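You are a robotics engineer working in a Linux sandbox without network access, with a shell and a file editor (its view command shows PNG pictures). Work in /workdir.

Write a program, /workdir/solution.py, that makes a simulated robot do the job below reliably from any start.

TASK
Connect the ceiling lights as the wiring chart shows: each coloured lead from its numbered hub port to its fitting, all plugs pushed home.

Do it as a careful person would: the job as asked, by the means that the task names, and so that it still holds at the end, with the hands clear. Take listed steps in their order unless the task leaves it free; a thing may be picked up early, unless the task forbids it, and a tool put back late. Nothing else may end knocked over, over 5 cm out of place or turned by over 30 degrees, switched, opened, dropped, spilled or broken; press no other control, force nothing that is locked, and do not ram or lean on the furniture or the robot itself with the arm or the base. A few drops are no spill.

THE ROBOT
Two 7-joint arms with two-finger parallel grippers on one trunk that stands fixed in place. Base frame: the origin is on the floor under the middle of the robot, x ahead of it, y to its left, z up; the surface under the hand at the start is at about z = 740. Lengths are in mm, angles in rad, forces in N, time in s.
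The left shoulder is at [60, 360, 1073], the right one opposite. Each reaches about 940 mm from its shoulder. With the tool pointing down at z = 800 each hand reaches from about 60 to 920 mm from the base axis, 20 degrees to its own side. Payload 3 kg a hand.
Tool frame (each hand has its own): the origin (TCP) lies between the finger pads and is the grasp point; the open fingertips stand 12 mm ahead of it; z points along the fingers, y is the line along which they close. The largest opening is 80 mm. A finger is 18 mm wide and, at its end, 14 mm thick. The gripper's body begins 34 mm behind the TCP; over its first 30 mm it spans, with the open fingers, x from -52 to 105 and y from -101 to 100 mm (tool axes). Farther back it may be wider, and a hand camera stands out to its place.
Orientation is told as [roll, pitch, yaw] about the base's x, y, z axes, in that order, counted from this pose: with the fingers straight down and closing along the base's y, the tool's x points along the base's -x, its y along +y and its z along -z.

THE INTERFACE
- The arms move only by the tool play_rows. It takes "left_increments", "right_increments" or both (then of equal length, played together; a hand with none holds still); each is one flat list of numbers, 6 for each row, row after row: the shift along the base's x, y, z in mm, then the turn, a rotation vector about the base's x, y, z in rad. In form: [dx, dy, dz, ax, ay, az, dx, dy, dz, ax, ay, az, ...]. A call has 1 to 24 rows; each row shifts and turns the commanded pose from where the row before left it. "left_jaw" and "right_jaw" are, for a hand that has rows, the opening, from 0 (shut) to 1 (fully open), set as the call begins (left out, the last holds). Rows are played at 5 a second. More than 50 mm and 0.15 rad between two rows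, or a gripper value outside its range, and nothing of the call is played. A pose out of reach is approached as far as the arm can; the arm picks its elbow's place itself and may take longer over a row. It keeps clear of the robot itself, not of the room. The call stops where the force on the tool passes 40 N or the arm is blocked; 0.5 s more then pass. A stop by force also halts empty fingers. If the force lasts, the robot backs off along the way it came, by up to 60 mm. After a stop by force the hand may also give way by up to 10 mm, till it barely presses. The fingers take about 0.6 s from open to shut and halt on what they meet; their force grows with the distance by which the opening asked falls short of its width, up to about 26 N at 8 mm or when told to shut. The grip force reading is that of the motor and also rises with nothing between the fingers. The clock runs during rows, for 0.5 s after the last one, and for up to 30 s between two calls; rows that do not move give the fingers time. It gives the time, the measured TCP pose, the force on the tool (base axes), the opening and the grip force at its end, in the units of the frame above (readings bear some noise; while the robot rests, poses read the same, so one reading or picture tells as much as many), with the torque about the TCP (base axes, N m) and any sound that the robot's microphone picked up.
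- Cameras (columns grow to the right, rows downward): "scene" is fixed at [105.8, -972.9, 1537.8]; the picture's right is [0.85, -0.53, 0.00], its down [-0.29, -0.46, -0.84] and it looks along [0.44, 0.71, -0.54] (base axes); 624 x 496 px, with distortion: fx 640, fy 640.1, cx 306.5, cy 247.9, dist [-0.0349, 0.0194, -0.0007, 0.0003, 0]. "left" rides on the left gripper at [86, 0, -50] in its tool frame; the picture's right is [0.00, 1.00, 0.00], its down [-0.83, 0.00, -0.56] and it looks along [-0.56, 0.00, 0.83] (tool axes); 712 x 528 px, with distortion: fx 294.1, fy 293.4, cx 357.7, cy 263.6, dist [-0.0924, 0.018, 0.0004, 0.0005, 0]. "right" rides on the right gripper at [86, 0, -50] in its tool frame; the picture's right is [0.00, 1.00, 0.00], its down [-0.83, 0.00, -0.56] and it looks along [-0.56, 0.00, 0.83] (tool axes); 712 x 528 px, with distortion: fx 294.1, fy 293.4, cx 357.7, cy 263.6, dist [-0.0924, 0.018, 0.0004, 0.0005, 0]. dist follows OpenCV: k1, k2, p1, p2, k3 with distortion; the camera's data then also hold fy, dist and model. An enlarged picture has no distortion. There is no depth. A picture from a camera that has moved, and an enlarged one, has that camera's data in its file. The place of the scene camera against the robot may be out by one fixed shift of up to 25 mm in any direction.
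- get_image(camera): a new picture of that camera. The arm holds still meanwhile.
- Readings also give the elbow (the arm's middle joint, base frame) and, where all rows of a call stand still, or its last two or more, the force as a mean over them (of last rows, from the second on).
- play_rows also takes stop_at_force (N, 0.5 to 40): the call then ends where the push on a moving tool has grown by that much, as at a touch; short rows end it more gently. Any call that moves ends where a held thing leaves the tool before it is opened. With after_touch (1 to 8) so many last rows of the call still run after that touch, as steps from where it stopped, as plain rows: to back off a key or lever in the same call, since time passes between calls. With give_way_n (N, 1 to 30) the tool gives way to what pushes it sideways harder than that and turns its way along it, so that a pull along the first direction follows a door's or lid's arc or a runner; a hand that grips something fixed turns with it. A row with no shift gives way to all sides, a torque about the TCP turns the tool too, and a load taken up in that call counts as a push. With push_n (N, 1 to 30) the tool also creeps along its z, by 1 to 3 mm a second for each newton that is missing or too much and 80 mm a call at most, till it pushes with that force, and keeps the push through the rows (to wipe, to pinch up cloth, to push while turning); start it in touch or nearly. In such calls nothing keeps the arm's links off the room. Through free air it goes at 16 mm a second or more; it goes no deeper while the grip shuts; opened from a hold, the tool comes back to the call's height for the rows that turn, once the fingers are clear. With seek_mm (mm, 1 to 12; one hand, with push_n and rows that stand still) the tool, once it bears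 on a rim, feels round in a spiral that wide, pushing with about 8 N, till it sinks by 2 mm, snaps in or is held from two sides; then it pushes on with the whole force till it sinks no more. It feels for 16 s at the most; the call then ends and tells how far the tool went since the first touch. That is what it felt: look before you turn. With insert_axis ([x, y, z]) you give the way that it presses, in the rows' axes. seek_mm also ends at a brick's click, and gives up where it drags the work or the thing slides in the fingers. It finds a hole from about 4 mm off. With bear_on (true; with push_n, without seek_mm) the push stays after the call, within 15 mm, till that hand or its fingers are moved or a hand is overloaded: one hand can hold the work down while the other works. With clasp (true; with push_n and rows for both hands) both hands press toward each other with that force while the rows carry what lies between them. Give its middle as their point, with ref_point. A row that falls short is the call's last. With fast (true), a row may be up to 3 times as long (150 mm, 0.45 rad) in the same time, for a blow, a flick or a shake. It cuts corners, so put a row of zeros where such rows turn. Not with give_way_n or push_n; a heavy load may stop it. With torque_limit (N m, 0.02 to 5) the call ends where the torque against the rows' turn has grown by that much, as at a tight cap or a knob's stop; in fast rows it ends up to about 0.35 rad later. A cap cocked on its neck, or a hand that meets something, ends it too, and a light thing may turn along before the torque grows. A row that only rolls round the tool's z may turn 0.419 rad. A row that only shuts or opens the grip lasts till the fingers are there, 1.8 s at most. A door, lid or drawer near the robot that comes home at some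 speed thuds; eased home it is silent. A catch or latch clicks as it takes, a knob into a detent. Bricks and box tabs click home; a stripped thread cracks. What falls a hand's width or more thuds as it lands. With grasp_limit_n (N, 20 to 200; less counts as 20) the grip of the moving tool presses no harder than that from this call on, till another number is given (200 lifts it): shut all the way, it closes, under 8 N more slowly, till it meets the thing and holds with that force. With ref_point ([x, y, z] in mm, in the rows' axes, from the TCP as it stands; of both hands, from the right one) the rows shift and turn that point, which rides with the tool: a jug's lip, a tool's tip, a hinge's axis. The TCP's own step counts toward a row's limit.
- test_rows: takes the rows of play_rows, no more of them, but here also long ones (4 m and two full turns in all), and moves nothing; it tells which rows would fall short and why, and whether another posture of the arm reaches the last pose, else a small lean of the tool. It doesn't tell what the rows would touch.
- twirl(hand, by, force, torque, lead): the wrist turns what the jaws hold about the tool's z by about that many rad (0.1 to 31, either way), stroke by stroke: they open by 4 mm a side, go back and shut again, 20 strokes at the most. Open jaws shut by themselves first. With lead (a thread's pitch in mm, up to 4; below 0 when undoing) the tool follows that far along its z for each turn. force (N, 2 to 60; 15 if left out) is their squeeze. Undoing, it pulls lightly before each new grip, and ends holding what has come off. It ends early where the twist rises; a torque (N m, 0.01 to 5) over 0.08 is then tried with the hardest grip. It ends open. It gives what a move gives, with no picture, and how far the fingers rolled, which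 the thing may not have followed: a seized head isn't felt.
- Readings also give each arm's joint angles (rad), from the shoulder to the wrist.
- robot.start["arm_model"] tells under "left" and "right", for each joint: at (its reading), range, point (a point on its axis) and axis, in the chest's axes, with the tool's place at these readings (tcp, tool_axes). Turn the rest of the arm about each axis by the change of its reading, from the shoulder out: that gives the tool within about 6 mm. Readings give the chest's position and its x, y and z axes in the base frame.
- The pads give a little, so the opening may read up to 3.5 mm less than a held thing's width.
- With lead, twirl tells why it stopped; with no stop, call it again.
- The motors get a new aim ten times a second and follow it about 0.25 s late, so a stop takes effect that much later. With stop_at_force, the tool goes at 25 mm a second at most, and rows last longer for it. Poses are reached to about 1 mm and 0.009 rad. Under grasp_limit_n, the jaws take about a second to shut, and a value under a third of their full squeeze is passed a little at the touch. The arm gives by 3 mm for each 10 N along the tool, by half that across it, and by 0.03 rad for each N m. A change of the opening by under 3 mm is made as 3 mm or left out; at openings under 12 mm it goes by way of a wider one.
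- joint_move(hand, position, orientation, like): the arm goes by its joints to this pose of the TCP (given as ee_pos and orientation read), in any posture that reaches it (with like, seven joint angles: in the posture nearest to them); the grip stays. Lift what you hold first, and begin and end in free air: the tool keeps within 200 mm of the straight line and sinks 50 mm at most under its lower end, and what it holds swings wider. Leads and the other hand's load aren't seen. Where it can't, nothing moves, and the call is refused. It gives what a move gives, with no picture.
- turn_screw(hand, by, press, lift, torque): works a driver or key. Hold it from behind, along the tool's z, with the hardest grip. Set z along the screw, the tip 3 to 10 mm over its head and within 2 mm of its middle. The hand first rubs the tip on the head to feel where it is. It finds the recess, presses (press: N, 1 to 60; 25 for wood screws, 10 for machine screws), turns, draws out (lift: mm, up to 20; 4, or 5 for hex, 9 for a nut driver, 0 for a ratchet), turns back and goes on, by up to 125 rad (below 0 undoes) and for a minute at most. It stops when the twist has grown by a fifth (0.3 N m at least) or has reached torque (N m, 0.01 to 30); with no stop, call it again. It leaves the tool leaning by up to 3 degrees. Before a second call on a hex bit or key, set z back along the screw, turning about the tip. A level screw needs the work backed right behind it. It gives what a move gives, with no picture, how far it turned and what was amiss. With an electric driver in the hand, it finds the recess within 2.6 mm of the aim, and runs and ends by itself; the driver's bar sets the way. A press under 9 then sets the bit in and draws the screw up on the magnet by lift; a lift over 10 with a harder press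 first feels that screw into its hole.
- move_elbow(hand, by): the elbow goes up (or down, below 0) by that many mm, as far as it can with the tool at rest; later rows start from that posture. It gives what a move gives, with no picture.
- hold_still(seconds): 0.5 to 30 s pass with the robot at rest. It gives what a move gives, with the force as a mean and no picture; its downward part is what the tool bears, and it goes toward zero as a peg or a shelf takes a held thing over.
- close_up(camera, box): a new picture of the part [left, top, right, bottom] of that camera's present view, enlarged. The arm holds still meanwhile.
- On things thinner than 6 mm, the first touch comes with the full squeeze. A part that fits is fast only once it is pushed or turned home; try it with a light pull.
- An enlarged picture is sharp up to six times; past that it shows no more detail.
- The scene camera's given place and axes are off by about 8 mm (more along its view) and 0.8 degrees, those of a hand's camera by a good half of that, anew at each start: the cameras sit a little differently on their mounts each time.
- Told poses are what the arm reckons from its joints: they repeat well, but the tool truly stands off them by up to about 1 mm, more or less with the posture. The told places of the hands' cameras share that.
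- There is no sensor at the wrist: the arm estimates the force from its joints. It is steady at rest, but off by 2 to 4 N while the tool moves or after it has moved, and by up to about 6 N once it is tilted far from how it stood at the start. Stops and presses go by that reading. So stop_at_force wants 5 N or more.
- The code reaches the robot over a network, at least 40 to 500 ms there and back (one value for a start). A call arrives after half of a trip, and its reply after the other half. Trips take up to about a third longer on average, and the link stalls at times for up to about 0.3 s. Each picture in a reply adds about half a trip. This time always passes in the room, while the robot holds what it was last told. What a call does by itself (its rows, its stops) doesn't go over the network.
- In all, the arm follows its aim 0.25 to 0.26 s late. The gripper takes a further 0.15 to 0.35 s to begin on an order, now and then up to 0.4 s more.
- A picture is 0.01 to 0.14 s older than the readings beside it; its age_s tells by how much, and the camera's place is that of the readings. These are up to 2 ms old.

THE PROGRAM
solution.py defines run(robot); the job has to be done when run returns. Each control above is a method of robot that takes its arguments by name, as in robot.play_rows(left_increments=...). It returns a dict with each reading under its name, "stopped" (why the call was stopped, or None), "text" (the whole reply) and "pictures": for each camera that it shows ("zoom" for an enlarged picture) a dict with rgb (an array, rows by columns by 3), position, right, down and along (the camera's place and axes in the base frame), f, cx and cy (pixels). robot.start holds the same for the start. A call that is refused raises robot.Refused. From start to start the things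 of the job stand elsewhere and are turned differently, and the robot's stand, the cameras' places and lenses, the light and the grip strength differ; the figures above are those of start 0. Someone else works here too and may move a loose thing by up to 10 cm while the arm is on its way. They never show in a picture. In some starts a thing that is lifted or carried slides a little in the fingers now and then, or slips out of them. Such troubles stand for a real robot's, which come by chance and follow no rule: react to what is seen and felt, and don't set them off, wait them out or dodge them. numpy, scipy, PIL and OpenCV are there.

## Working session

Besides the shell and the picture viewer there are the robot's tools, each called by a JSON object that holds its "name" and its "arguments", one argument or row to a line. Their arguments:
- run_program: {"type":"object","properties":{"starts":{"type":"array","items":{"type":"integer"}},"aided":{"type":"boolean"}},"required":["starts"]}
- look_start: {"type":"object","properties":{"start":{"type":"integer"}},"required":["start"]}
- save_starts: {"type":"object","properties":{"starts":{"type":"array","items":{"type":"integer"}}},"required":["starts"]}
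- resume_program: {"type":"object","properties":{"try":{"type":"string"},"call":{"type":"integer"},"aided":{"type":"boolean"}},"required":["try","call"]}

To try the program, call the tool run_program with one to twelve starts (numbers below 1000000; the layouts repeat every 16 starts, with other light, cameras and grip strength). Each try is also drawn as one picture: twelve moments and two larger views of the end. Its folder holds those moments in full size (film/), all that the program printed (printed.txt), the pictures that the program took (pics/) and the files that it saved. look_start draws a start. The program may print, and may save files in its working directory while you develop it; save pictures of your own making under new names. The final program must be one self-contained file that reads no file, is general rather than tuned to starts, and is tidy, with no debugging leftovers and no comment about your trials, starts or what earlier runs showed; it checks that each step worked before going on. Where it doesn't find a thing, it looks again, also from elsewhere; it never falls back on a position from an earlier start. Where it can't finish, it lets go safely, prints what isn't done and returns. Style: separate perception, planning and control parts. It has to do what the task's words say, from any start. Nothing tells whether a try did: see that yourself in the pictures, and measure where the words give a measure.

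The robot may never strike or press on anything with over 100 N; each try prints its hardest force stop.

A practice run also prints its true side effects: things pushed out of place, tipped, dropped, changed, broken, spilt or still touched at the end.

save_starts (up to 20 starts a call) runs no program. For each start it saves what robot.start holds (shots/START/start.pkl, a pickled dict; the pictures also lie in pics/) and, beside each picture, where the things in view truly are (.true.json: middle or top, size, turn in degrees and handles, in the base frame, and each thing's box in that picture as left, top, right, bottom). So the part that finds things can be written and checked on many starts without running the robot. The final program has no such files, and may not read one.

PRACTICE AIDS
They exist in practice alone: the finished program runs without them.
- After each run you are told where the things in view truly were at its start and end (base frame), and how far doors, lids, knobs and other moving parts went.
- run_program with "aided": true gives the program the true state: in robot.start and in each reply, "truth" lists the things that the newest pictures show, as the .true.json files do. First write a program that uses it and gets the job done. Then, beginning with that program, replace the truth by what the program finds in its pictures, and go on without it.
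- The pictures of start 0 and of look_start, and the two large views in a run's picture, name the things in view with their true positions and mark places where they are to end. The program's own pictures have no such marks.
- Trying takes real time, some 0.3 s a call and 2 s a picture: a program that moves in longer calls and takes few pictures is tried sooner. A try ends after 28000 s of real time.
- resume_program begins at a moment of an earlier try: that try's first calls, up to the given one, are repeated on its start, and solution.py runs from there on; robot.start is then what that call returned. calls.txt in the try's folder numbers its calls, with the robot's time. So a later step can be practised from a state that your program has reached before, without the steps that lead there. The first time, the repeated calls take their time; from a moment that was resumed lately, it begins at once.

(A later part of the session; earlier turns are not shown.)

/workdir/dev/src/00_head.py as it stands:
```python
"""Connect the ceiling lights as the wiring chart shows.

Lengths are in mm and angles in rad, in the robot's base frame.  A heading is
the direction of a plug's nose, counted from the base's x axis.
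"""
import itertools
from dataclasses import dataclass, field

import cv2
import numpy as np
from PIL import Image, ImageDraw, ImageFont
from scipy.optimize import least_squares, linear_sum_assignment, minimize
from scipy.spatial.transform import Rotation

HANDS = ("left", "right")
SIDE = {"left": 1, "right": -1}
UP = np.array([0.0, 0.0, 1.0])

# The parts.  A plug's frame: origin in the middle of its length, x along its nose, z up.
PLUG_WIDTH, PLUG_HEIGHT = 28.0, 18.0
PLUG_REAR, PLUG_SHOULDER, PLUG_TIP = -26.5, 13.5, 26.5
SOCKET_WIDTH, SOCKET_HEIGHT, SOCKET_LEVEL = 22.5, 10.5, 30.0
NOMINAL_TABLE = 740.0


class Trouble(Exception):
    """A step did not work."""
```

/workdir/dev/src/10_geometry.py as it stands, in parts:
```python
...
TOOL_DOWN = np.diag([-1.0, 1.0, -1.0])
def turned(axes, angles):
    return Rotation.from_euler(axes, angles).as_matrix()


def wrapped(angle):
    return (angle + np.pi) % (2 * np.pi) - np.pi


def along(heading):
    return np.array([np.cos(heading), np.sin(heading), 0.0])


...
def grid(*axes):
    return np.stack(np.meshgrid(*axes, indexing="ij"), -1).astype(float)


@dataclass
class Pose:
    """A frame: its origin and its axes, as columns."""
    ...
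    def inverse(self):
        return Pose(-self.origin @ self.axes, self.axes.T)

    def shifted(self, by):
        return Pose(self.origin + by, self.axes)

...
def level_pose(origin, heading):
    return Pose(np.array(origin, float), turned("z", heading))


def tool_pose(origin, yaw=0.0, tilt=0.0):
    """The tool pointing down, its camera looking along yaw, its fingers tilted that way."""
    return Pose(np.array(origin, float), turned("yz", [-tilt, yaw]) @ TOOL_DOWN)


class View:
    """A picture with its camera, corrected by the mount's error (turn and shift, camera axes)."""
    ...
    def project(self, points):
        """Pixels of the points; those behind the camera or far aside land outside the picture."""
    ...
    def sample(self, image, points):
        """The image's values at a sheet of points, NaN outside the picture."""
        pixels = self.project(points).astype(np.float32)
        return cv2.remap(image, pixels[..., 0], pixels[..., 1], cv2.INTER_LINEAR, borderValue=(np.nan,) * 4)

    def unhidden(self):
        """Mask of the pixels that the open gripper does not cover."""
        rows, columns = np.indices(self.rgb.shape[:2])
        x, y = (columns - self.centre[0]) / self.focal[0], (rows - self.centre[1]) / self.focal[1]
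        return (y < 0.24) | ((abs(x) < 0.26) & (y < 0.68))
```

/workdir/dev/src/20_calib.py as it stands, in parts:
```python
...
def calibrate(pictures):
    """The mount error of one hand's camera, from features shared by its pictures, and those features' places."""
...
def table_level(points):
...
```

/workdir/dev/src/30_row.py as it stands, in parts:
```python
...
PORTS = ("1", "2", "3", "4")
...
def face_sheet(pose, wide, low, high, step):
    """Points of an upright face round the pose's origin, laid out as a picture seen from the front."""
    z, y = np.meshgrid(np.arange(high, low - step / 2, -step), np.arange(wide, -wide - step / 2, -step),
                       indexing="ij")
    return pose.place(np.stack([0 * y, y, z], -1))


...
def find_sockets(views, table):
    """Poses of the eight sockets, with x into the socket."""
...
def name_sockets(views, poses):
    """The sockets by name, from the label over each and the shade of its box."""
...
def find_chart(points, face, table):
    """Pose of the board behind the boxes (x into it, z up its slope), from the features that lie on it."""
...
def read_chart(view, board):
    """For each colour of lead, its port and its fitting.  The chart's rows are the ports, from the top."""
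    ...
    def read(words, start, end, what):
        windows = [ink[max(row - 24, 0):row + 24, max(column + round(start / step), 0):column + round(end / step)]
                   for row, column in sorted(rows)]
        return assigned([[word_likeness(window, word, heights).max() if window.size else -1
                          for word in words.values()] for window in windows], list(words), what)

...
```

```bash
cd /workdir/dev; cat > src/40_plugs.py <<'E'
# ======================================================================
# Perception: the table and the plugs
# ======================================================================

BODY = np.array([(PLUG_REAR, -PLUG_WIDTH / 2, -PLUG_HEIGHT / 2), (PLUG_SHOULDER, PLUG_WIDTH / 2, PLUG_HEIGHT / 2)])
NOSE = np.array([(PLUG_SHOULDER, -11.0, -5.0), (PLUG_TIP, 11.0, 5.0)])
BOOT = np.array([(PLUG_REAR - 13, -6.0, -6.0), (PLUG_REAR, 6.0, 6.0)])
SURE = 0.66  # likeness from which a plug counts as seen


@dataclass
class Table:
    level: float
    front: float
    back: float

    def sheet(self, step, aim, radius):
        """Points of the top near the aim."""
        return grid(np.arange(max(self.front, aim[0] - radius), min(self.back, aim[0] + radius), step),
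                    np.arange(aim[1] - radius, aim[1] + radius, step), [self.level])[:, :, 0]


def find_table(views, level, face):
    """The strip of table on which leads may lie, from the edge nearest the robot."""
    sheet = grid(np.arange(face - 400, face - 140, 2), np.arange(-400, 400, 8), [level])[:, :, 0]
    tops = [view.sample(np.log(view.rgb.astype(np.float32) + 8), sheet) for view in views]
    steps = np.concatenate([np.linalg.norm(top[2:] - top[:-2], axis=2) for top in tops], axis=1)
    return Table(level, sheet[1 + np.median(np.nan_to_num(steps), axis=1).argmax(), 0, 0], face + 90)


def ramp(value, zero, one):
    return np.clip((value - zero) / (one - zero), 0, 1)


def crosses(box, start, way, near):
    """Whether the lines start + t * way meet the box at some t above near."""
    enter, leave = near, np.inf
    for axis in range(3):
        rate = 1 / (way[..., axis] + np.float32(1e-6))
        first, second = ((np.float32(side) - start[..., axis]) * rate for side in box[:, axis])
        enter, leave = np.maximum(enter, np.minimum(first, second)), np.minimum(leave, np.maximum(first, second))
    return leave > enter


def plug_edges():
    """Points on the plug's rounded edges, with each edge's direction and the normals of its two faces."""
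    edges = []
    for box, axis, ends in itertools.product((BODY, NOSE), range(3), itertools.product((0, 1), repeat=2)):
        others = [k for k in range(3) if k != axis]
        normals = np.eye(3)[others] * (2 * np.array(ends) - 1)[:, None]
        if box is NOSE and normals[0, 0] < 0:
            continue
        corner = np.zeros(3)
        corner[others] = box[ends, others]
        low, high = box[0, axis] + 3, box[1, axis] - 3
        for place in np.linspace(low, high, 2 + int((high - low) / 6)):
            edges.append([corner + place * np.eye(3)[axis] - 0.45 * normals.sum(0), np.eye(3)[axis], *normals])
    return np.array(edges, np.float32).transpose(1, 0, 2)


EDGES = plug_edges()
INSIDE = np.vstack([grid((-23, -12, 0, 10), (-11, 0, 11), (-4, 7)).reshape(-1, 3),
                    grid((18, 24), (-9, -3, 3, 9), (3,)).reshape(-1, 3),
                    grid((-30, -33, -36, -39, -42), (0,), (0,)).reshape(-1, 3)]).astype(np.float32)
AROUND = np.vstack([grid((-22, -10, 2, 12, 24), (-18, 18), (-6, 8)).reshape(-1, 3),
                    grid((31, 35), (-8, -3, 3, 8), (2,)).reshape(-1, 3),
                    grid((-32, -36, -40), (-11, 11), (-2, 2)).reshape(-1, 3)]).astype(np.float32)


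class Look:
    """A view of the table round an aim, prepared for finding plugs in it."""

    def __init__(self, view, table, aim):
        self.view, self.table, self.aim = view, table, aim
        self.clear = view.unhidden()
        self.tones = {0: np.log(view.rgb.astype(np.float32) + 8)}
        tones = self.blurred(1.0)
        top = view.sample(np.where(self.clear[..., None], tones, np.nan), table.sheet(4, aim, 300)[:55])
        gripper = np.median(tones[-12:, 200:-200].reshape(-1, 3), axis=0)
        top = top[np.isfinite(top[..., 0])] - gripper
        if len(top) < 50:
            raise Trouble("the table is not in view")
        wood = np.median(top[top[:, 0] - top[:, 2] >= np.median(top[:, 0] - top[:, 2]) * 0.8 - 0.01], axis=0)
        red, green, blue = (tones - gripper).transpose(2, 0, 1)
        light = (red + green + blue) / 3 - wood.mean()
        warmth = (red - blue) / max(wood[0] - wood[2], 0.15)
        grey = ramp(warmth, 0.55, 0.25) * ramp(warmth, -1.0, -0.5)
        self.masks = {"white": grey * ramp(light, -0.1, 0.45), "black": grey * ramp(light, 0.4, 0.15),
                      "red": ramp(red - green, 0.3, 0.5), "blue": ramp(blue - red, 0.2, 0.45)}

    def blurred(self, blur):
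        if blur not in self.tones:
            self.tones[blur] = cv2.GaussianBlur(self.tones[0], (0, 0), blur)
        return self.tones[blur]

    def blur_for(self, point, length):
        """That length at that point in pixels, to the half pixel."""
        return max(1.0, round(2 * length * self.view.focal[0] / np.linalg.norm(point - self.view.origin)) / 2)

    def likeness(self, colour, origins, axes, blur):
        """For many poses: how well a plug so placed explains the picture's edges and colours, about 1 at best."""
        eye = np.einsum("ni,nij->nj", self.view.origin - origins, axes)[:, None].astype(np.float32)

        def pixels(points):
            return self.view.project(points @ axes.transpose(0, 2, 1) + origins[:, None]).astype(np.float32)

        def values(image, where):
            return cv2.remap(image, where[..., 0], where[..., 1], cv2.INTER_LINEAR)

        def mean(terms, weights):
            return (terms * weights).sum(1) / (weights.sum(1) + 1)

        points, ways, *normals = EDGES
        seen = np.maximum(*(((eye - points) * normal).sum(2) for normal in normals)) > 0
        for core in (BODY - [(-1.2,), (1.2,)], NOSE - [(-1.2,), (1.2,)], BOOT):
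            seen &= ~crosses(core, points, eye - points, 0)
        here = pixels(points)
        aside = (pixels(points + ways) - here)[..., ::-1] * np.float32((1, -1))
        aside *= blur / (np.linalg.norm(aside, axis=2, keepdims=True) + 1e-6)
        step = np.linalg.norm(values(self.blurred(blur), here + aside) - values(self.blurred(blur), here - aside), axis=2)
        free = ~(crosses(BODY * 1.1, AROUND, eye - AROUND, -9) | crosses(NOSE * 1.1, AROUND, eye - AROUND, -9))
        mask = self.masks[colour]
        fill = values(mask, pixels(INSIDE)).mean(1) - 0.7 * mean(values(mask, pixels(AROUND)), free)
        return 0.7 * mean(step / (step + 0.25), seen) + 0.5 * fill

    def fit(self, colour, pose, spread, rounds=7):
        """The best pose near this one, and its likeness; spread is in the plug's own shifts and turns."""
        random, best, spread = np.random.default_rng(0), np.zeros(6), np.array(spread, float)
        for k in range(rounds):
            tries = best + random.normal(size=(160, 6)) * spread
            tries[0] = best
            origins, axes = pose.place(tries[:, :3]), pose.axes @ Rotation.from_rotvec(tries[:, 3:]).as_matrix()
            scores = self.likeness(colour, origins, axes, self.blur_for(pose.origin, 1.6 if k < rounds / 2 else 0.8))
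            elite = tries[np.argsort(-scores)[:14]]
            best, spread = elite.mean(0), 0.25 * spread + 0.75 * elite.std(0)
        return Pose(origins[scores.argmax()], axes[scores.argmax()]), scores.max()

    def refit(self, colour, pose):
        return self.fit(colour, pose, (2.5, 2.5, 0, 0, 0, 0.12))

    def plugs(self, colour, radius, allowed):
        """The plugs of that colour that lie near the aim, at allowed places, best first, as (pose, likeness)."""
        sheet = self.table.sheet(2, self.aim, radius) + (PLUG_HEIGHT - 4) * UP
        mask = np.nan_to_num(self.view.sample(np.where(self.clear, self.masks[colour], 0), sheet))
        seeds = sheet[::2, ::2][(cv2.blur(mask, (10, 10)) > 0.6)[::2, ::2] & (cv2.blur(mask, (50, 50)) < 0.7)[::2, ::2]]
        seeds = seeds[allowed(seeds)] - (PLUG_HEIGHT / 2 - 4) * UP
        if not len(seeds):
            return []
        headings = np.arange(0, 2 * np.pi, np.pi / 10)
        places = np.array([seeds + 5 * along(heading) for heading in headings])
        scores = np.array([self.likeness(colour, origins, np.tile(turned("z", heading), (len(seeds), 1, 1)),
                                         self.blur_for(self.aim, 2.2)) for origins, heading in zip(places, headings)])
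        found = []
        while len(found) < 10 and scores.max() > 0.42:
            turn, seed = np.unravel_index(scores.argmax(), scores.shape)
            found.append(self.refit(colour, level_pose(places[turn, seed], headings[turn])))
            scores[np.ix_(abs(wrapped(headings - headings[turn])) < 0.8,
                          np.linalg.norm(seeds - seeds[seed], axis=1) < 16)] = 0
        return distinct(found)


def distinct(found):
    """Of the (pose, likeness) pairs that claim the same room, the best."""
    kept = []
    for pose, score in sorted(found, key=lambda item: -item[1]):
        if not any((abs((other.inverse() @ pose).place(INSIDE[:32])[:, :2]) < (22, 11)).all(1).any()
                   for other, _ in kept):
            kept.append((pose, score))
    return kept


E
cat > src/50_plan.py <<'E'
# ======================================================================
# Planning
# ======================================================================
# A spot is a pose of the tool, given as x, y, z, yaw and tilt (see tool_pose); its yaw is not wrapped.

SHOULDER, REACH, WRIST_RANGE = np.array([60.0, 360.0]), 790.0, (-3.95, 2.2)
CABLE_LENGTH = 420.0
LANE_DEPTH, LANE_PITCH = 122.0, 110.0  # from the sockets to the plugs laid out, and from one lead to the next
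PLUG_TILT = 0.3  # keeps the gripper's body off the fittings while a plug goes in
SINGLE_OPENING, PAIR_OPENING = 40.0, 80.0


@dataclass
class Lead:
    colour: str
    sockets: dict  # name -> pose, the hub's port first
    loose: list = field(default_factory=list)  # poses of the plugs that lie on the table, as last seen
    seated: set = field(default_factory=set)  # names of the sockets that hold a plug of it

    @property
    def span(self):
        port, fitting = self.sockets.values()
        return np.linalg.norm(port.origin - fitting.origin)

    def ends(self):
        return self.loose + [home_pose(self.sockets[name]) for name in self.seated]


def home_pose(socket, gap=0.0):
    """The pose of a plug whose shoulder is that far from the socket."""
    return socket @ level_pose((-PLUG_SHOULDER - gap, 0, 0), 0)


def spot_pose(spot):
    return tool_pose(spot[:3], *spot[3:])


def raised(spot, by):
    return spot + (0, 0, by, 0, 0)


def middle(plugs):
    """One level pose for plugs that lie side by side."""
    nose = sum(plug.axes[:, 0] for plug in plugs)
    return level_pose(np.mean([plug.origin for plug in plugs], axis=0), np.arctan2(nose[1], nose[0]))


def side_by_side(lane, apart):
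    return [lane @ level_pose((0, side * apart / 2, 0), 0) for side in (-1, 1)]


def outline(plugs):
    """Points, seen from above, along the middle of two plugs and the likely course of their cable."""
    share = np.linspace(0, 1, 40)[:, None]
    weights = np.hstack([(1 - share) ** 3, 3 * share * (1 - share) ** 2, 3 * share ** 2 * (1 - share), share ** 3])
    for reach in range(40, 400, 10):
        first, second = (plug.place([(PLUG_REAR, 0, 0), (PLUG_REAR - reach, 0, 0)]) for plug in plugs)
        cable = weights @ np.vstack([first, second[::-1]])
        if np.linalg.norm(np.diff(cable, axis=0), axis=1).sum() > CABLE_LENGTH:
            break
    bodies = [plug.place(grid((-20, -7, 7, 22), (-11, 11), (0,)).reshape(-1, 3)) for plug in plugs]
    return np.vstack(bodies + [cable])[:, :2]


def block(x, y, z, step=10):
    return grid(*(np.linspace(a, b, 1 + int(np.ceil(abs(b - a) / step))) for a, b in (x, y, z))).reshape(-1, 3)


GRIPPER_BODY = np.vstack([block((-22, 22), (-101, 101), (-34, -34), 15), block((-30, 30), (-101, 101), (-46, -46), 15),
                          block((-30, 30), (-101, 101), (-70, -100), 30), block((-52, -28), (-21, 21), (-46, -86), 14),
                          block((30, 77), (-15, 15), (-55, -55), 15), block((77, 111), (-14, 14), (-48, -82), 17)])
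FINGER = np.vstack([block((-9, 9), (0, 14), (-6, 12)), block((-10, 10), (6, 20), (-16, -16)),
                    block((-10, 10), (12, 26), (-28, -28))])
PLUG_POINTS = np.vstack([block(*BODY.T, step=14), block(*NOSE.T, step=14), block(*BOOT.T, step=14)])


def gripper_points(spot, opening):
    finger = FINGER + (0, opening / 2, 0)
    return spot_pose(spot).place(np.vstack([GRIPPER_BODY, finger, finger * (1, -1, 1)]))


def plug_boxes(plugs):
    return [(plug, box) for plug in plugs for box in (BODY, NOSE, BOOT)]


def distances(points, boxes):
    """From each point to the nearest of the (pose, corners) boxes; negative inside."""
    nearest = np.full(len(points), 100.0)
    for pose, (low, high) in boxes:
        local = (points - pose.origin) @ pose.axes
        out = np.maximum(low - local, local - high)
        nearest = np.minimum(nearest, np.linalg.norm(np.maximum(out, 0), axis=1) + np.minimum(out.max(1), 0))
    return nearest


def clearance(points, boxes):
    centre = points.mean(0)
    reach = np.linalg.norm(points - centre, axis=1).max() + 30
    near = [(pose, box) for pose, box in boxes
            if np.linalg.norm(pose.place(box.mean(0)) - centre) < reach + np.linalg.norm(box[1] - box[0]) / 2]
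    return distances(points, near).min()


def strain(hand, spot):
    """0 for an easy spot, more toward the end of the arm's reach or its wrist's range, infinite beyond."""
    out = spot[:2] - SHOULDER * (1, SIDE[hand])
    twist = SIDE[hand] * (spot[3] - np.arctan2(out[1], out[0]))
    spare_reach = REACH + 150 * min(spot[4], 0) + 30 * np.clip(spot[4], 0, 0.3) - np.linalg.norm(out)
    spare_twist = min(twist - WRIST_RANGE[0], WRIST_RANGE[1] - twist)
    if spare_reach < 0 or spare_twist < 0:
        return np.inf
    return max(0, 1 - spare_reach / 60) + max(0, 1 - spare_twist / 0.5)


@dataclass
class Move:
    """What one hand is to do: take hold at start, and end there, having gone over at that height."""
    hand: str
    start: np.ndarray
    end: np.ndarray
    lift: float = 0.0


class Bench:
    """What is known of the work, and the choices that follow from it."""

    def __init__(self, table, sockets, board, wiring):
        self.table = table
        self.leads = [Lead(colour, {f"port {port}": sockets[port], fitting: sockets[fitting]})
                      for colour, (port, fitting) in wiring.items()]
        self.row = middle([sockets[port] for port in PORTS]).shifted(-SOCKET_LEVEL * UP)
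        self.fixtures = [(board, np.array([(-12, -240, -150), (150, 240, 200)]))]
        for name, socket in sockets.items():
            shapes = [(0, 28, 64)] if name in PORTS else [(-2, 44, 90), (40, 54, 105)]
            self.fixtures += [(socket, np.array([(front, -wide, -SOCKET_LEVEL), (90, wide, high - SOCKET_LEVEL)]))
                              for front, wide, high in shapes]

    def obstacles(self, moving=()):
        return self.fixtures + plug_boxes(plug for lead in self.leads for plug in lead.ends()
                                          if not any(plug is other for other in moving))

    def may_lie(self, points):
        """Where a loose plug may be looked for."""
        seated = [home_pose(lead.sockets[name]) for lead in self.leads for name in lead.seated]
        return distances(points, self.fixtures + plug_boxes(seated)) > 10

    def has_room(self, plug, moving, margin):
        return (plug.origin[0] > self.table.front + 40
                and clearance(plug.place(PLUG_POINTS), self.obstacles(moving)) >= margin)

    # ---- Lanes: each lead is laid out, noses toward the sockets, in front of its port

    def lane(self, offset):
        return self.row @ level_pose((-LANE_DEPTH, offset, PLUG_HEIGHT / 2), 0)

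    def own_offset(self, lead):
        ports = sorted(self.leads, key=lambda other: next(iter(other.sockets.values())).origin[1])
        return (ports.index(lead) - (len(ports) - 1) / 2) * LANE_PITCH

    def is_laid_out(self, lead):
        if lead.seated:
            return True
        lane = self.lane(self.own_offset(lead)).inverse()
        return all((abs((lane @ plug).origin[:2]) < 50).all() and abs((lane @ plug).heading) < 0.6
                   for plug in lead.loose)

    def next_carry(self):
        """The first (lead, lane) of the shortest series of carries that lays all leads out."""
        offsets = np.arange(-8, 9) * LANE_PITCH / 2
        lanes = [self.lane(offset) for offset in offsets]
        rooms = [outline(side_by_side(lane, 70)) for lane in lanes]
        goals = [int(abs(offsets - self.own_offset(lead)).argmin()) for lead in self.leads]
        done = [self.is_laid_out(lead) for lead in self.leads]
        blocked = [{k for k, room in enumerate(rooms) if cdist(room, outline(lead.ends())).min() < 12}
                   for lead in self.leads]

        def place(index, lane):
            return middle(self.leads[index].ends()).origin if lane is None else lanes[lane].origin

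        def hands(origin):
            spot = np.array([min(origin[0], lanes[0].origin[0]) - 7, origin[1], 0, 0, 0])
            return {hand for hand in HANDS if strain(hand, spot) < np.inf}

        def left_to_do(state):
            return sum(lane != goal and not (lane is None and ready) for lane, goal, ready in zip(state, goals, done))

        reached = {(index, lane): (place(index, lane), hands(place(index, lane)))
                   for index in range(len(self.leads)) for lane in [None, *range(len(lanes))]}
        ticket = itertools.count()
        queue, visited = [(0, 0, 0, (None,) * len(self.leads), None)], set()
        while queue:
            _, _, cost, state, first = heapq.heappop(queue)
            if not left_to_do(state):
                return first
            if state in visited:
                continue
            visited.add(state)
            for index, lane in itertools.product(range(len(state)), range(len(lanes))):
                (here, near), (there, far) = reached[index, state[index]], reached[index, lane]
                taken = any(lane in blocked[other] if at is None else abs(at - lane) < 2
                            for other, at in enumerate(state) if other != index)
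                if near & far and not taken and not self.leads[index].seated and lane != state[index]:
                    after = state[:index] + (lane,) + state[index + 1:]
                    spent = cost + 1 + np.linalg.norm(there - here) / 2000
                    heapq.heappush(queue, (spent + 1.2 * left_to_do(after), next(ticket), spent, after,
                                           first or (self.leads[index], lanes[lane])))
        raise Trouble("there is no room to lay the leads out")

    # ---- Moves

    def holds(self, pose, back, floor, tilts, turns):
        """Spots for the open fingers astride that pose, so far behind its origin, their tips so high."""
        for tilt, turn in itertools.product(tilts, turns):
            height = self.table.level + floor + 12 * np.cos(tilt) + 9 * abs(np.sin(tilt))
            yield np.array([*pose.place((-back, 0, 0))[:2], height, pose.heading + turn, tilt])

    def carries(self, plugs, pose, goal, margin):
        """Ways to take the plugs, whose middle is at that pose, and set them down at the goal, best first."""
        obstacles, options = self.obstacles(plugs), []
        opening = PAIR_OPENING if len(plugs) == 2 else SINGLE_OPENING
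        for start in self.holds(pose, 7, 6.5, (0, 0.25, -0.25), np.pi * np.arange(-2, 3)):
            hands = [hand for hand in HANDS if strain(hand, start) < np.inf]
            if not hands or clearance(gripper_points(start, opening), obstacles) < margin:
                continue
            for turn in wrapped(goal.heading - pose.heading) + 2 * np.pi * np.arange(-1, 2):
                end = np.array([*goal.place((-7, 0, 0))[:2], start[2], start[3] + turn, start[4]])
                if abs(turn) > 4.3 or clearance(gripper_points(end, opening - 12), self.fixtures) < margin:
                    continue
                inward = max(0, -np.cos(pose.heading + np.linspace(0, turn, 20) - self.row.heading).min()) ** 2
                options += [(strain(hand, start) + strain(hand, end) + abs(turn) / 4 + 2 * abs(start[4]) + 2 * inward,
                             Move(hand, start, end, 135 + 65 * (inward > 0.2))) for hand in hands]
        return best_first(options)

    def insertions(self, plug, socket, margin):
        """Ways to take the plug and push it into the socket, best first."""
        options = []
        for start in self.holds(plug, 14, 4.5, [PLUG_TILT], 2 * np.pi * np.arange(-1, 2)):
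            end = held_at(start, plug, home_pose(socket))
            if clearance(gripper_points(start, SINGLE_OPENING), self.obstacles([plug])) >= margin:
                lift = min(150, 30 + 0.45 * abs(end[1] - start[1]))
                options += [(strain(hand, start) + strain(hand, end) + abs(end[3] - start[3]), Move(hand, start, end, lift))
                            for hand in HANDS]
        return best_first(options)

    def slides(self, plug, shift):
        """Ways to press the shut fingertips on the plug and slide it by that much, best first."""
        obstacles, options = self.obstacles([plug]), []
        others = [pose for pose, box in obstacles if box is BODY]
        touch = plug.place((BODY[:, 0].mean(), 0, PLUG_HEIGHT / 2))
        for yaw, tilt, aside in itertools.product(np.pi / 6 * np.arange(-4, 5), (0, 0.3, 0.5), (0, -6, 6)):
            tip = tool_pose((0, 0, 0), yaw, tilt).place((9 * (tilt > 0), 0, 12))
            start = np.array([*(touch + aside * plug.axes[:, 1] - tip), yaw, tilt])
            end = start + (*shift[:2], 0, 0, 0)
            points = np.vstack([gripper_points(start, 0), gripper_points(end, 0)])
            if clearance(points, self.fixtures) >= 6:
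                crowding = max(0, 7 - clearance(points, plug_boxes(others)))
                options += [(strain(hand, start) + strain(hand, end) + crowding + 4 * tilt + abs(yaw) / 4 + abs(aside) / 20,
                             Move(hand, start, end)) for hand in HANDS]
        return best_first(options)

    def can_slide(self, plug, shift):
        """Whether the plug gets there without running into anything that it is not touching already."""
        now = min(clearance(plug.place(PLUG_POINTS), self.obstacles([plug])), 1) - 1.5
        return all(self.has_room(plug.shifted(share * shift), [plug], now) for share in np.linspace(0.2, 1, 5))

    def freeing_slide(self, plug, usable):
        """The shortest slide after which the plug is usable."""
        for length, direction in itertools.product(range(12, 160, 10), np.pi / 8 * np.arange(16)):
            shift = length * along(plug.heading + direction)
            if self.has_room(plug.shifted(shift), [plug], 5) and usable(shift) and self.can_slide(plug, shift):
                moves = self.slides(plug, shift)
                if moves:
                    return moves
        raise Trouble("there is no room to free a plug")

    def gathering_slide(self, lead, goal):
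        """The next slide toward having both plugs side by side where the fingers can take them together."""
        pair = middle(lead.loose)
        plugs = sorted(lead.loose, key=lambda plug: (pair.inverse() @ plug).origin[1])
        apart = PLUG_WIDTH + 3
        centres = [plug.origin + side * apart / 2 * pair.axes[:, 1] for plug, side in zip(plugs, (1, -1))]
        centres += list(pair.origin + grid(np.arange(-140, 81, 10), np.arange(-100, 101, 20), [0]).reshape(-1, 3))
        options = []
        for centre in centres:
            pose = Pose(centre, pair.axes)
            shifts = [place.origin - plug.origin for place, plug in zip(side_by_side(pose, apart), plugs)]
            options.append((sum(40 + np.linalg.norm(shift) for shift in shifts if np.linalg.norm(shift) > 3),
                            (pose, shifts)))
        for pose, shifts in best_first(options):
            if (all(self.has_room(place, plugs, 4) for place in side_by_side(pose, apart))
                    and self.carries(plugs, pose, goal, 11)):
                for plug, shift in sorted(zip(plugs, shifts), key=lambda item: np.linalg.norm(item[1])):
                    moves = np.linalg.norm(shift) > 3 and self.can_slide(plug, shift) and self.slides(plug, shift)
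                    if moves:
                        return moves
        raise Trouble(f"there is no room to gather the {lead.colour} plugs")


def best_first(options):
    return [option for cost, option in sorted(options, key=lambda item: item[0]) if cost < np.inf]


def held_at(spot, plug, goal):
    """The spot at which a plug, that has this pose at this spot, has the level goal pose."""
    grip = spot_pose(spot).inverse() @ plug
    pose = goal @ grip.inverse()
    return spot_of(pose, goal.heading)


def spot_of(pose, yaw):
    """The tool's pose as the spot whose yaw is nearest to that one."""
    yaw = yaw + wrapped(np.arctan2(-pose.axes[0, 1], pose.axes[1, 1]) - yaw)
    return np.array([*pose.origin, yaw, np.arctan2(pose.axes[:, 2] @ along(yaw), -pose.axes[2, 2])])


def are_gathered(plugs):
    pair = middle(plugs).inverse()
    corners = np.array([(pair @ plug).place(block(*BODY.T, step=50)) for plug in plugs])
    first, second = ((pair @ plug) for plug in plugs)
    return (np.ptp(corners[..., 1]) < 71 and abs(first.origin[0] - second.origin[0]) < 12
            and abs(first.heading - second.heading) < 0.45)


E
sed -i 's/^import itertools/import heapq\nimport itertools/; s/, minimize//; s/^from scipy.spatial.transform/from scipy.spatial.distance import cdist\nfrom scipy.spatial.transform/; s/^@dataclass$/@dataclass(eq=False)/' src/00_head.py src/10_geometry.py src/50_plan.py
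sed -i '/DEBUG/d' src/30_row.py
cat > src/60_control.py <<'E'
# ======================================================================
# Control: one arm
# ======================================================================

class Arm:
    def __init__(self, robot, hand):
        self.robot, self.hand = robot, hand
        self.mount = np.zeros(6)
        self.spot = np.zeros(5)
        self.note(robot.start)

    def note(self, reply):
        self.reply = reply
        self.pose = Pose(np.array(reply[f"{self.hand}_ee_pos"], float),
                         turned("xyz", reply[f"{self.hand}_orientation"]) @ TOOL_DOWN)
        self.spot = spot_of(self.pose, self.spot[3])
        self.opening = reply[f"{self.hand}_opening"]

    def rows_through(self, spots, step, turn):
        """Rows, of that length and turn at most, from where the tool is through the spots."""
        path = [self.spot]
        for spot in spots:
            change = spot - path[-1]
            count = max(1, int(np.ceil(max(np.linalg.norm(change[:3]) / step, np.linalg.norm(change[3:]) / turn))))
            path += list(np.linspace(path[-1], spot, count + 1)[1:])
        poses = [self.pose] + [spot_pose(spot) for spot in path[1:]]
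        return [np.r_[b.origin - a.origin, Rotation.from_matrix(b.axes @ a.axes.T).as_rotvec()]
                for a, b in zip(poses, poses[1:])]

    def play(self, rows, opening=None, **options):
        """Play the rows; returns why they were stopped, or None."""
        if opening is not None:
            options[f"{self.hand}_jaw"] = opening / 80
        for first in range(0, len(rows), 20):
            options[f"{self.hand}_increments"] = [float(value) for value in np.ravel(rows[first:first + 20])]
            self.note(self.robot.play_rows(**options))
            if self.reply["stopped"]:
                return self.reply["stopped"]
        return None

    def go(self, *spots, step=45.0, turn=0.13, opening=None, within=3.0):
        """Move through free air, and make sure of having arrived."""
        for _ in range(3):
            stopped = self.play(self.rows_through(spots, step, turn), opening)
            if stopped:
                raise Trouble(f"the {self.hand} arm was {stopped}")
            miss = abs(self.spot - spots[-1])
            if miss[:3].max() < within and miss[3:].max() < 0.02:
                return
            spots, opening = spots[-1:], None
        if miss[:3].max() > 3 or miss[3:].max() > 0.04:
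            raise Trouble(f"the {self.hand} arm cannot get there")

    def feel(self, spot, force, step=4.0):
        """Move slowly toward the spot; returns whether something was touched on the way."""
        return bool(self.play(self.rows_through([spot], step, 0.05), stop_at_force=force))

    def set_jaws(self, opening):
        self.play(np.zeros((1 if opening == 0 else 4, 6)), opening)

    def route(self, spot, height):
        """Spots that lead to this one over everything lower than that height."""
        here, there = (raised(end, max(0, height - end[2])) for end in (self.spot, spot))
        return [here, there, spot]

    def can_pass(self, spots):
        rows = self.rows_through(spots, 400.0, 1.0)
        reply = self.robot.test_rows(**{f"{self.hand}_increments": [float(value) for value in np.ravel(rows)]})
        return not reply.get(f"{self.hand} hand would fall short")

    def picture(self):
        return self.robot.get_image(camera=self.hand)["pictures"][self.hand]

    def view(self):
        return View(self.picture(), self.mount)

    def close_view(self, points):
        """An enlarged view of the points."""
        view = self.view()
        pixels, size = view.project(points), np.array(view.rgb.shape[1::-1])
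        box = np.clip([pixels.min(0), pixels.max(0)], 0, size - 1).round().ravel()
        reply = self.robot.close_up(camera=self.hand, box=[int(value) for value in box])
        return View(reply["pictures"]["zoom"], self.mount)


E
cat > src/70_job.py <<'E'
# ======================================================================
# Control: the job
# ======================================================================

# Spots of the left hand, z over the table; the right hand's are their mirror images.
PARKED = np.array([450, 520, 310, 0, 0])
SURVEY = np.array([(660, 440, 260, 0, -0.15), (660, 120, 260, 0, -0.15), (680, -20, 180, 0.7, 0.3),
                   (680, 30, 170, 0, 0.3), (680, 260, 170, 0, 0.3), (690, 330, 180, -0.7, 0.3),
                   (740, 40, 320, 0, 0.55)])
TRAVEL_HEIGHT, HOVER_HEIGHT = 140.0, 75.0


def mirrored(spot, hand, level):
    return raised(spot * (1, SIDE[hand], 1, SIDE[hand], 1), level)


class Job:
    def __init__(self, robot):
        self.robot = robot
        self.arms = {hand: Arm(robot, hand) for hand in HANDS}
        self.active = None
        self.level = NOMINAL_TABLE
        self.bench = None

    # ---- Getting about

    def travel(self, arm, spot, opening=80.0):
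        up, *rest = arm.route(spot, self.level + TRAVEL_HEIGHT)
        if up[2] > arm.spot[2] + 5:
            arm.go(up)
        arm.go(*rest, opening=opening)

    def use(self, hand):
        """That arm, once the other is out of its way."""
        if hand != self.active:
            for other in set(HANDS) - {hand}:
                self.travel(self.arms[other], mirrored(PARKED, other, self.level))
            self.active = hand
        return self.arms[hand]

    def feasible(self, moves):
        """The first of the moves that its arm can make."""
        for move in moves[:12]:
            arm = self.use(move.hand)
            way = [move.start, raised(move.start, move.lift), raised(move.end, move.lift), move.end]
            if arm.can_pass(arm.route(move.start, self.level + TRAVEL_HEIGHT)[:2] + way):
                return move
        raise Trouble("neither arm can make the move")

    def let_go(self):
        """After a mishap: set down whatever is held, open the fingers and rise."""
        arm = self.arms[self.active]
        if 15 < arm.opening < 62 and arm.reply[f"{arm.hand}_gripper_force"] > 8:
            self.set_down(arm, arm.spot)
        arm.play(arm.rows_through([raised(arm.spot, max(0, self.level + TRAVEL_HEIGHT - arm.spot[2]))], 20.0, 0.1))

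    def persist(self, what, step, tries):
        """Repeat the step until it tells that its aim is met; returns whether it was."""
        for _ in range(tries):
            try:
                if step():
                    return True
            except (Trouble, self.robot.Refused) as trouble:
                print(f"{what}: {trouble}")
                self.let_go()
        return False

    # ---- Looking

    def survey(self, shift):
        """Calibrate the cameras, and find the table, the sockets and what the chart asks for."""
        views, points = [], []
        for hand in HANDS:
            arm, pictures = self.use(hand), []
            for spot in SURVEY:
                self.travel(arm, mirrored(spot + shift, hand, NOMINAL_TABLE))
                pictures.append(arm.picture())
            arm.mount, features = calibrate(pictures)
            views += [View(picture, arm.mount) for picture in pictures[:-1]]
            points.append(features)
        points = np.vstack(points)
        self.level = table_level(points)
        sockets = name_sockets(views, find_sockets(views, self.level))
        face = np.mean([socket.origin[0] for socket in sockets.values()])
        board = find_chart(points, face, self.level)
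        arm = self.use("left" if board.origin[1] > 40 else "right")
        self.travel(arm, np.array([face - 40, board.origin[1], self.level + 320, 0, 0.55]) + shift)
        wiring = read_chart(arm.close_view(face_sheet(board, 240, -150, 170, 40).reshape(-1, 3)), board)
        self.bench = Bench(find_table(views[:2] + views[6:8], self.level, face), sockets, board, wiring)
        for view in views[:2] + views[6:8]:
            self.take_in(Look(view, self.bench.table, view.origin + (100, 0, view.origin[2] * 0 + self.level - view.origin[2])), 260)
        return True

    def take_in(self, look, radius):
        """Note the leads whose loose plugs can all be seen near the look's aim; returns these leads."""
        seen = []
        for lead in self.bench.leads:
            wanted = 2 - len(lead.seated)
            found = look.plugs(lead.colour, radius, self.bench.may_lie)[:wanted] if wanted else []
            if sum(score > SURE for _, score in found) == wanted:
                lead.loose = [pose for pose, _ in found]
                seen.append(lead)
        return seen

    def look_at(self, aim, yaw=0.0):
        """A look down on that place, with the arm in use if that reaches."""
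        aim = np.array([*aim[:2], self.level])
        spot = np.array([*(aim - 20 * along(yaw) + 155 * UP), yaw, -0.1])
        hand = min(HANDS, key=lambda hand: strain(hand, spot) + 2 * (hand != self.active))
        while strain(hand, spot) == np.inf:
            spot[:2] += 0.03 * (SHOULDER * (1, SIDE[hand]) - spot[:2])
        arm = self.use(hand)
        self.travel(arm, spot)
        return Look(arm.view(), self.bench.table, aim)

    def find(self, lead):
        """Look where the lead was last seen, then all along the table, from several sides."""
        aims = [(self.bench.row.origin[0] - 110, y, yaw) for yaw in (0, 0.5) for y in (0, 220, 440, -220, -440)]
        if lead.loose:
            x, y, _ = middle(lead.loose).origin
            aims = [(x, y, 0), (x, y, 0.7), (x, y, -0.7)] + sorted(aims, key=lambda aim: (aim[2], abs(aim[1] - y)))
        for aim in aims:
            if lead in self.take_in(self.look_at(aim, aim[2]), 190):
                return
        raise Trouble(f"the {lead.colour} lead cannot be found")

    # ---- Handling plugs

    def slide(self, moves):
        """Press the shut fingertips on a plug and slide it over the table."""
        move = self.feasible(moves)
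        arm = self.arms[move.hand]
        self.travel(arm, raised(move.start, HOVER_HEIGHT), opening=0.0)
        arm.go(raised(move.start, 12), step=20.0, within=1.5)
        if not arm.feel(raised(move.start, -5), force=6, step=1.5):
            raise Trouble("the plug was not under the fingertips")
        rows = arm.rows_through([arm.spot + move.end - move.start], 7.0, 0.1)
        arm.play([np.zeros(6)] * 2 + rows, push_n=6)
        arm.go(raised(arm.spot, 30), step=15.0)

    def pick(self, lead, plugs, move):
        """Take hold of one plug or two, after a last look from just above; returns the pose of their middle."""
        arm = self.arms[move.hand]
        self.travel(arm, raised(move.start, HOVER_HEIGHT))
        look = Look(arm.view(), self.bench.table, middle(plugs).origin)
        fits = [look.refit(lead.colour, plug) for plug in plugs]
        pose = middle([plug for plug, _ in fits])
        if min(score for _, score in fits) < SURE - 0.08 or np.linalg.norm(pose.origin - middle(plugs).origin) > 7:
            raise Trouble("the plug is no longer where it was")
        start = spot_of(pose @ middle(plugs).inverse() @ spot_pose(move.start), move.start[3])
        arm.go(raised(start, 26), step=15.0, opening=PAIR_OPENING if len(plugs) == 2 else SINGLE_OPENING, within=1.0)
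        if arm.feel(start, force=9) and arm.spot[2] > start[2] + 3:
            raise Trouble("the fingers met something on the way down")
        arm.set_jaws(0)
        self.check_hold(arm, len(plugs))
        return pose

    def check_hold(self, arm, count):
        if abs(arm.opening - count * (PLUG_WIDTH - 0.5)) > 3:
            raise Trouble(f"the fingers hold {arm.opening:.0f} mm, not {count} plug(s)")

    def set_down(self, arm, spot):
        floor = np.array([*spot[:2], self.level + 17, *spot[3:]])
        arm.play(arm.rows_through([raised(floor, min(30, arm.spot[2] - floor[2]))], 20.0, 0.1))
        arm.feel(floor, force=7)
        arm.set_jaws(min(80, arm.opening + 12))

    def carry(self, lead, plugs, moves):
        """Lift the plugs, with their cable, over everything else and set them down."""
        move = self.feasible(moves)
        arm = self.arms[move.hand]
        self.pick(lead, plugs, move)
        shift = spot_pose(move.end) @ spot_pose(move.start).inverse()
        arm.go(raised(arm.spot, move.lift), step=25.0)
        arm.go(raised(move.end, move.lift), step=25.0, turn=0.1)
        lead.loose = [shift @ plug if plug in plugs else plug for plug in lead.loose]
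        self.check_hold(arm, len(plugs))
        self.set_down(arm, move.end)

    def insert(self, lead, plug, name, moves):
        """Take the plug to the socket of that name and push it home."""
        move, socket = self.feasible(moves), lead.sockets[name]
        arm = self.arms[move.hand]
        grip = arm.pose.inverse()
        pose = self.pick(lead, [plug], move)
        grip = arm.pose.inverse() @ pose

        def spot_for(gap):
            return spot_of(home_pose(socket, gap) @ grip.inverse(), socket.heading)

        before = spot_for(45)
        arm.go(raised(arm.spot, move.lift), step=15.0)
        arm.go(np.r_[before[:2], max(before[2], arm.spot[2]), before[3:]], before, step=20.0, turn=0.08)
        lead.loose = [home_pose(socket, 45) if other is plug else other for other in lead.loose]
        self.check_hold(arm, 1)
        grip = self.grip_of(arm, lead, grip)
        arm.go(spot_for(19), step=10.0, within=0.6)
        arm.feel(spot_for(-2), force=6, step=2.0)
        heard = str(arm.reply.get("heard"))
        arm.play(np.zeros((10, 6)), push_n=20, seek_mm=5, insert_axis=[float(v) for v in socket.axes[:, 0]])
        heard += str(arm.reply.get("heard"))
        gap = -(home_pose(socket).inverse() @ arm.pose @ self.grip_of(arm, lead, grip)).origin[0]
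        print(f"   gap {gap:.1f} {heard}")
        if "snap" not in heard or gap > 4:
            arm.go(spot_for(70), step=10.0)
            raise Trouble("the plug did not go home")
        arm.set_jaws(PLUG_WIDTH + 8)
        lead.seated.add(name)
        lead.loose = [other for other in lead.loose if np.linalg.norm(other.origin - home_pose(socket, 45).origin) > 1]
        arm.go(arm.spot + (-5, 0, 45, 0, 0), step=12.0)

    def grip_of(self, arm, lead, grip):
        """The pose of the held plug in the tool's frame, as the camera sees it."""
        look = Look(arm.view(), self.bench.table, arm.pose.origin)
        pose, score = look.fit(lead.colour, arm.pose @ grip, (2.5, 0.5, 1.5, 0, 0.05, 0), rounds=12)
        return grip

    # ---- The steps of the job

    def lay_out_step(self):
        bench = self.bench
        for lead in bench.leads:
            if len(lead.ends()) < 2:
                self.find(lead)
        if all(bench.is_laid_out(lead) for lead in bench.leads):
            return True
        lead, _ = bench.next_carry()
        self.find(lead)
        chosen, lane = bench.next_carry() or (None, None)
        if chosen is lead:
            moves = are_gathered(lead.loose) and bench.carries(lead.loose, middle(lead.loose), lane, 5)
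            if moves:
                print(f"carry {lead.colour} to {lane.origin.round()}")
                self.carry(lead, lead.loose, moves)
            else:
                print(f"gather {lead.colour}")
                self.slide(bench.gathering_slide(lead, lane))
        return False

    def plug_in_step(self, lead, name):
        bench, socket = self.bench, lead.sockets[name]
        self.find(lead)
        side = np.sign(socket.origin[1] - np.mean([other.origin[1] for other in lead.sockets.values()]))
        plug = max(lead.loose, key=lambda plug: side * plug.origin @ middle(lead.loose).axes[:, 1])
        moves = bench.insertions(plug, socket, 3)
        if moves:
            print(f"insert {lead.colour} {name}")
            self.insert(lead, plug, name, moves)
            return True
        print(f"free {lead.colour}")
        self.slide(bench.freeing_slide(plug, lambda shift: bench.insertions(plug, socket, 6, shift)))
        return False

    def work(self):
        shifts = iter([(0, 0, 0, 0, 0), (-25, 30, 15, 0.15, 0), (-10, -30, 30, -0.15, 0)])
        if not self.persist("Survey", lambda: self.survey(np.array(next(shifts))), 3):
            return
        self.persist("Laying the leads out", self.lay_out_step, 45)
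        leads = sorted(self.bench.leads, key=lambda lead: lead.span)
        short, long = leads[:2], leads[2:]
        order = [(lead, 1) for lead in short] + [(lead, end) for lead in long for end in (0, 1)] + [(lead, 0) for lead in short]
        for lead, end in order:
            name = list(lead.sockets)[end]
            self.persist(f"The {lead.colour} lead to {name}", lambda: self.plug_in_step(lead, name), 8)


def run(robot):
    job = Job(robot)
    job.work()
    for hand in HANDS:
        job.use(hand)
E
python3 - <<'E'
s=open('src/50_plan.py').read()
s=s.replace('''    def insertions(self, plug, socket, margin):
        """Ways to take the plug and push it into the socket, best first."""
        options = []
        for start in self.holds(plug, 14, 4.5, [PLUG_TILT], 2 * np.pi * np.arange(-1, 2)):
            end = held_at(start, plug, home_pose(socket))
''','''    def insertions(self, plug, socket, margin, shift=0.0):
        """Ways to take the plug, were it shifted by that much, and push it into the socket, best first."""
        options = []
        for start in self.holds(plug.shifted(shift), 14, 4.5, [PLUG_TILT], 2 * np.pi * np.arange(-1, 2)):
            end = held_at(start, plug.shifted(shift), home_pose(socket))
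''')
open('src/50_plan.py','w').write(s)
E
cat > harness.py <<'E'


# ---------------- development harness ----------------
import pickle, time, traceback
LOG=[]
class Spy:
    def __init__(s,r): s.r=r; s.start=r.start; s.Refused=r.Refused; s.n=0; s.truth=None; s.t=0; s.job=None
    def __getattr__(s,k):
        f=getattr(s.r,k)
        def g(**a):
            s.n+=1; out=f(**a); s.t=out.get('time',s.t)
            if out.get('truth') is not None and k in('get_image',): s.truth=out['truth']
            rec=dict(n=s.n,call=k,t=s.t,stopped=out.get('stopped'),heard=out.get('heard'),args={q:v for q,v in a.items() if 'increments' not in q})
            h=s.job.active
            if h and h+'_ee_pos' in out: rec.update({q:out[h+'_'+q] for q in('ee_pos','orientation','force','opening','gripper_force')})
            if k=='get_image':
                A=s.job.arms[a['camera']]; rec.update(truth=out.get('truth'),mount=A.mount,pose=(A.pose.origin,A.pose.axes),hand=a['camera'])
            if k=='test_rows': rec['short']=[v for q,v in out.items() if 'fall short' in q]
            LOG.append(rec); return out
        return g
def true_plugs(colour):
    return [(np.array(t['centre']),np.radians(t['yaw']+90),t['tilt']) for t in (SPY.truth or []) if t['name']==colour+' plug']
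def perr(colour,p):
    T=true_plugs(colour)
    if not T: return None
    c,h,tilt=min(T,key=lambda t:np.linalg.norm(t[0]-p.origin))
    return (p.origin-c).round(1).tolist(),round(np.degrees(wrapped(p.heading-h))),tilt
_print=print; LINES=[]
def print(*a):
    LINES.append(f'[{SPY.n} {SPY.t:.0f}s] '+' '.join(str(x) for x in a))
_take=Job.take_in
def take_in(self,look,radius):
    seen=_take(self,look,radius)
    LOG.append(dict(n=SPY.n,call='take_in',aim=look.aim,seen={l.colour:[(p.origin,p.heading) for p in l.loose] for l in seen}))
    for l in seen:
        for p in l.loose:
            e=perr(l.colour,p)
            if e and (np.abs(e[0]).max()>3.5 or abs(e[1])>5 or abs(e[2]-90)>4): print('   !!',l.colour,p.origin.round(),e)
    return seen
Job.take_in=take_in
_fit=Look.fit
def fit(self,colour,pose,spread,rounds=7):
    p,s=_fit(self,colour,pose,spread,rounds)
    if rounds>7:
        LOG.append(dict(n=SPY.n,call='inhand',colour=colour,prior=(pose.origin,pose.axes),fit=(p.origin,p.axes),score=s))
        d=pose.inverse()@p
        print('   inhand',d.origin.round(1),round(np.degrees(Rotation.from_matrix(d.axes).as_rotvec()[1]),1),round(float(s),2),'prior err',perr(colour,pose))
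    return p,s
Look.fit=fit
_run=run; _init=Job.__init__
def init(self,robot):
    robot.job=self; _init(self,robot)
Job.__init__=init
def run(robot):
    global SPY
    SPY=Spy(robot); t=time.process_time()
    try: _run(SPY)
    except Exception: print(traceback.format_exc())
    b=SPY.job.bench
    info=b and dict(table=vars(b.table),sockets={k:(p.origin,p.heading) for l in b.leads for k,p in l.sockets.items()},board=(b.fixtures[0][0].origin,b.fixtures[0][0].axes))
    pickle.dump(dict(log=LOG,info=info),open('log.pkl','wb')); open('lines.txt','w').write('\n'.join(LINES)+'\n')
    _print('cpu',round(time.process_time()-t),'seated',b and sum(len(l.seated) for l in b.leads),'troubles',sum(': ' in l for l in LINES))
E
cat > build.sh <<'E'
#!/bin/bash
cd /workdir; cat dev/src/*.py > solution.py; [ "$1" = final ] || cat dev/harness.py >> solution.py; python3 -c "import ast;ast.parse(open('solution.py').read())"; wc -l solution.py
E
chmod +x build.sh; ./build.sh
```

```text
1263 solution.py
```

{"name": "run_program", "arguments": {
  "starts": [0],
  "aided": true
}}

```text
start 0: the program ran to its end; ended at 750 s after 459 calls; force stops 4, the hardest at 40 N; side effects: none; picture: runs/011_start0/film.png
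truly, at the start (base frame, mm): white lead middle [679.0, -192.0, 744.0]; white plug middle [631.0, -46.0, 749.0], turned 29.0 degrees; white plug middle [580.0, -74.0, 749.0], turned 29.0 degrees; red lead middle [788.0, -453.0, 744.0]; red plug middle [647.0, -392.0, 749.0], turned 77.0 degrees; red plug middle [634.0, -449.0, 749.0], turned 77.0 degrees; blue lead middle [750.0, 412.0, 744.0]; blue plug middle [597.0, 415.0, 749.0], turned 100.0 degrees; blue plug middle [607.0, 358.0, 750.0], turned 100.0 degrees; black lead middle [586.0, 275.0, 744.0]; black plug middle [637.0, 130.0, 749.0], turned -149.0 degrees; black plug middle [687.0, 159.0, 749.0], turned -149.0 degrees
truly, at the end (base frame, mm): white lead middle [612.0, 140.0, 754.0]; white plug middle [761.0, 78.0, 770.0], turned -90.0 degrees; white plug middle [761.0, 182.0, 770.0], turned -90.0 degrees; red lead middle [626.0, 161.0, 759.0]; red plug middle [761.0, 26.0, 770.0], turned -90.0 degrees; blue lead middle [602.0, -14.0, 748.0]; blue plug middle [738.0, -39.0, 749.0], turned -87.0 degrees; blue plug middle [760.0, -25.0, 769.0], turned -93.0 degrees; black lead middle [592.0, -180.0, 749.0]; black plug middle [761.0, -182.0, 771.0], turned -90.0 degrees; black plug middle [709.0, -96.0, 749.0], turned -74.0 degrees
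cpu 73 seated 6 troubles 14
```

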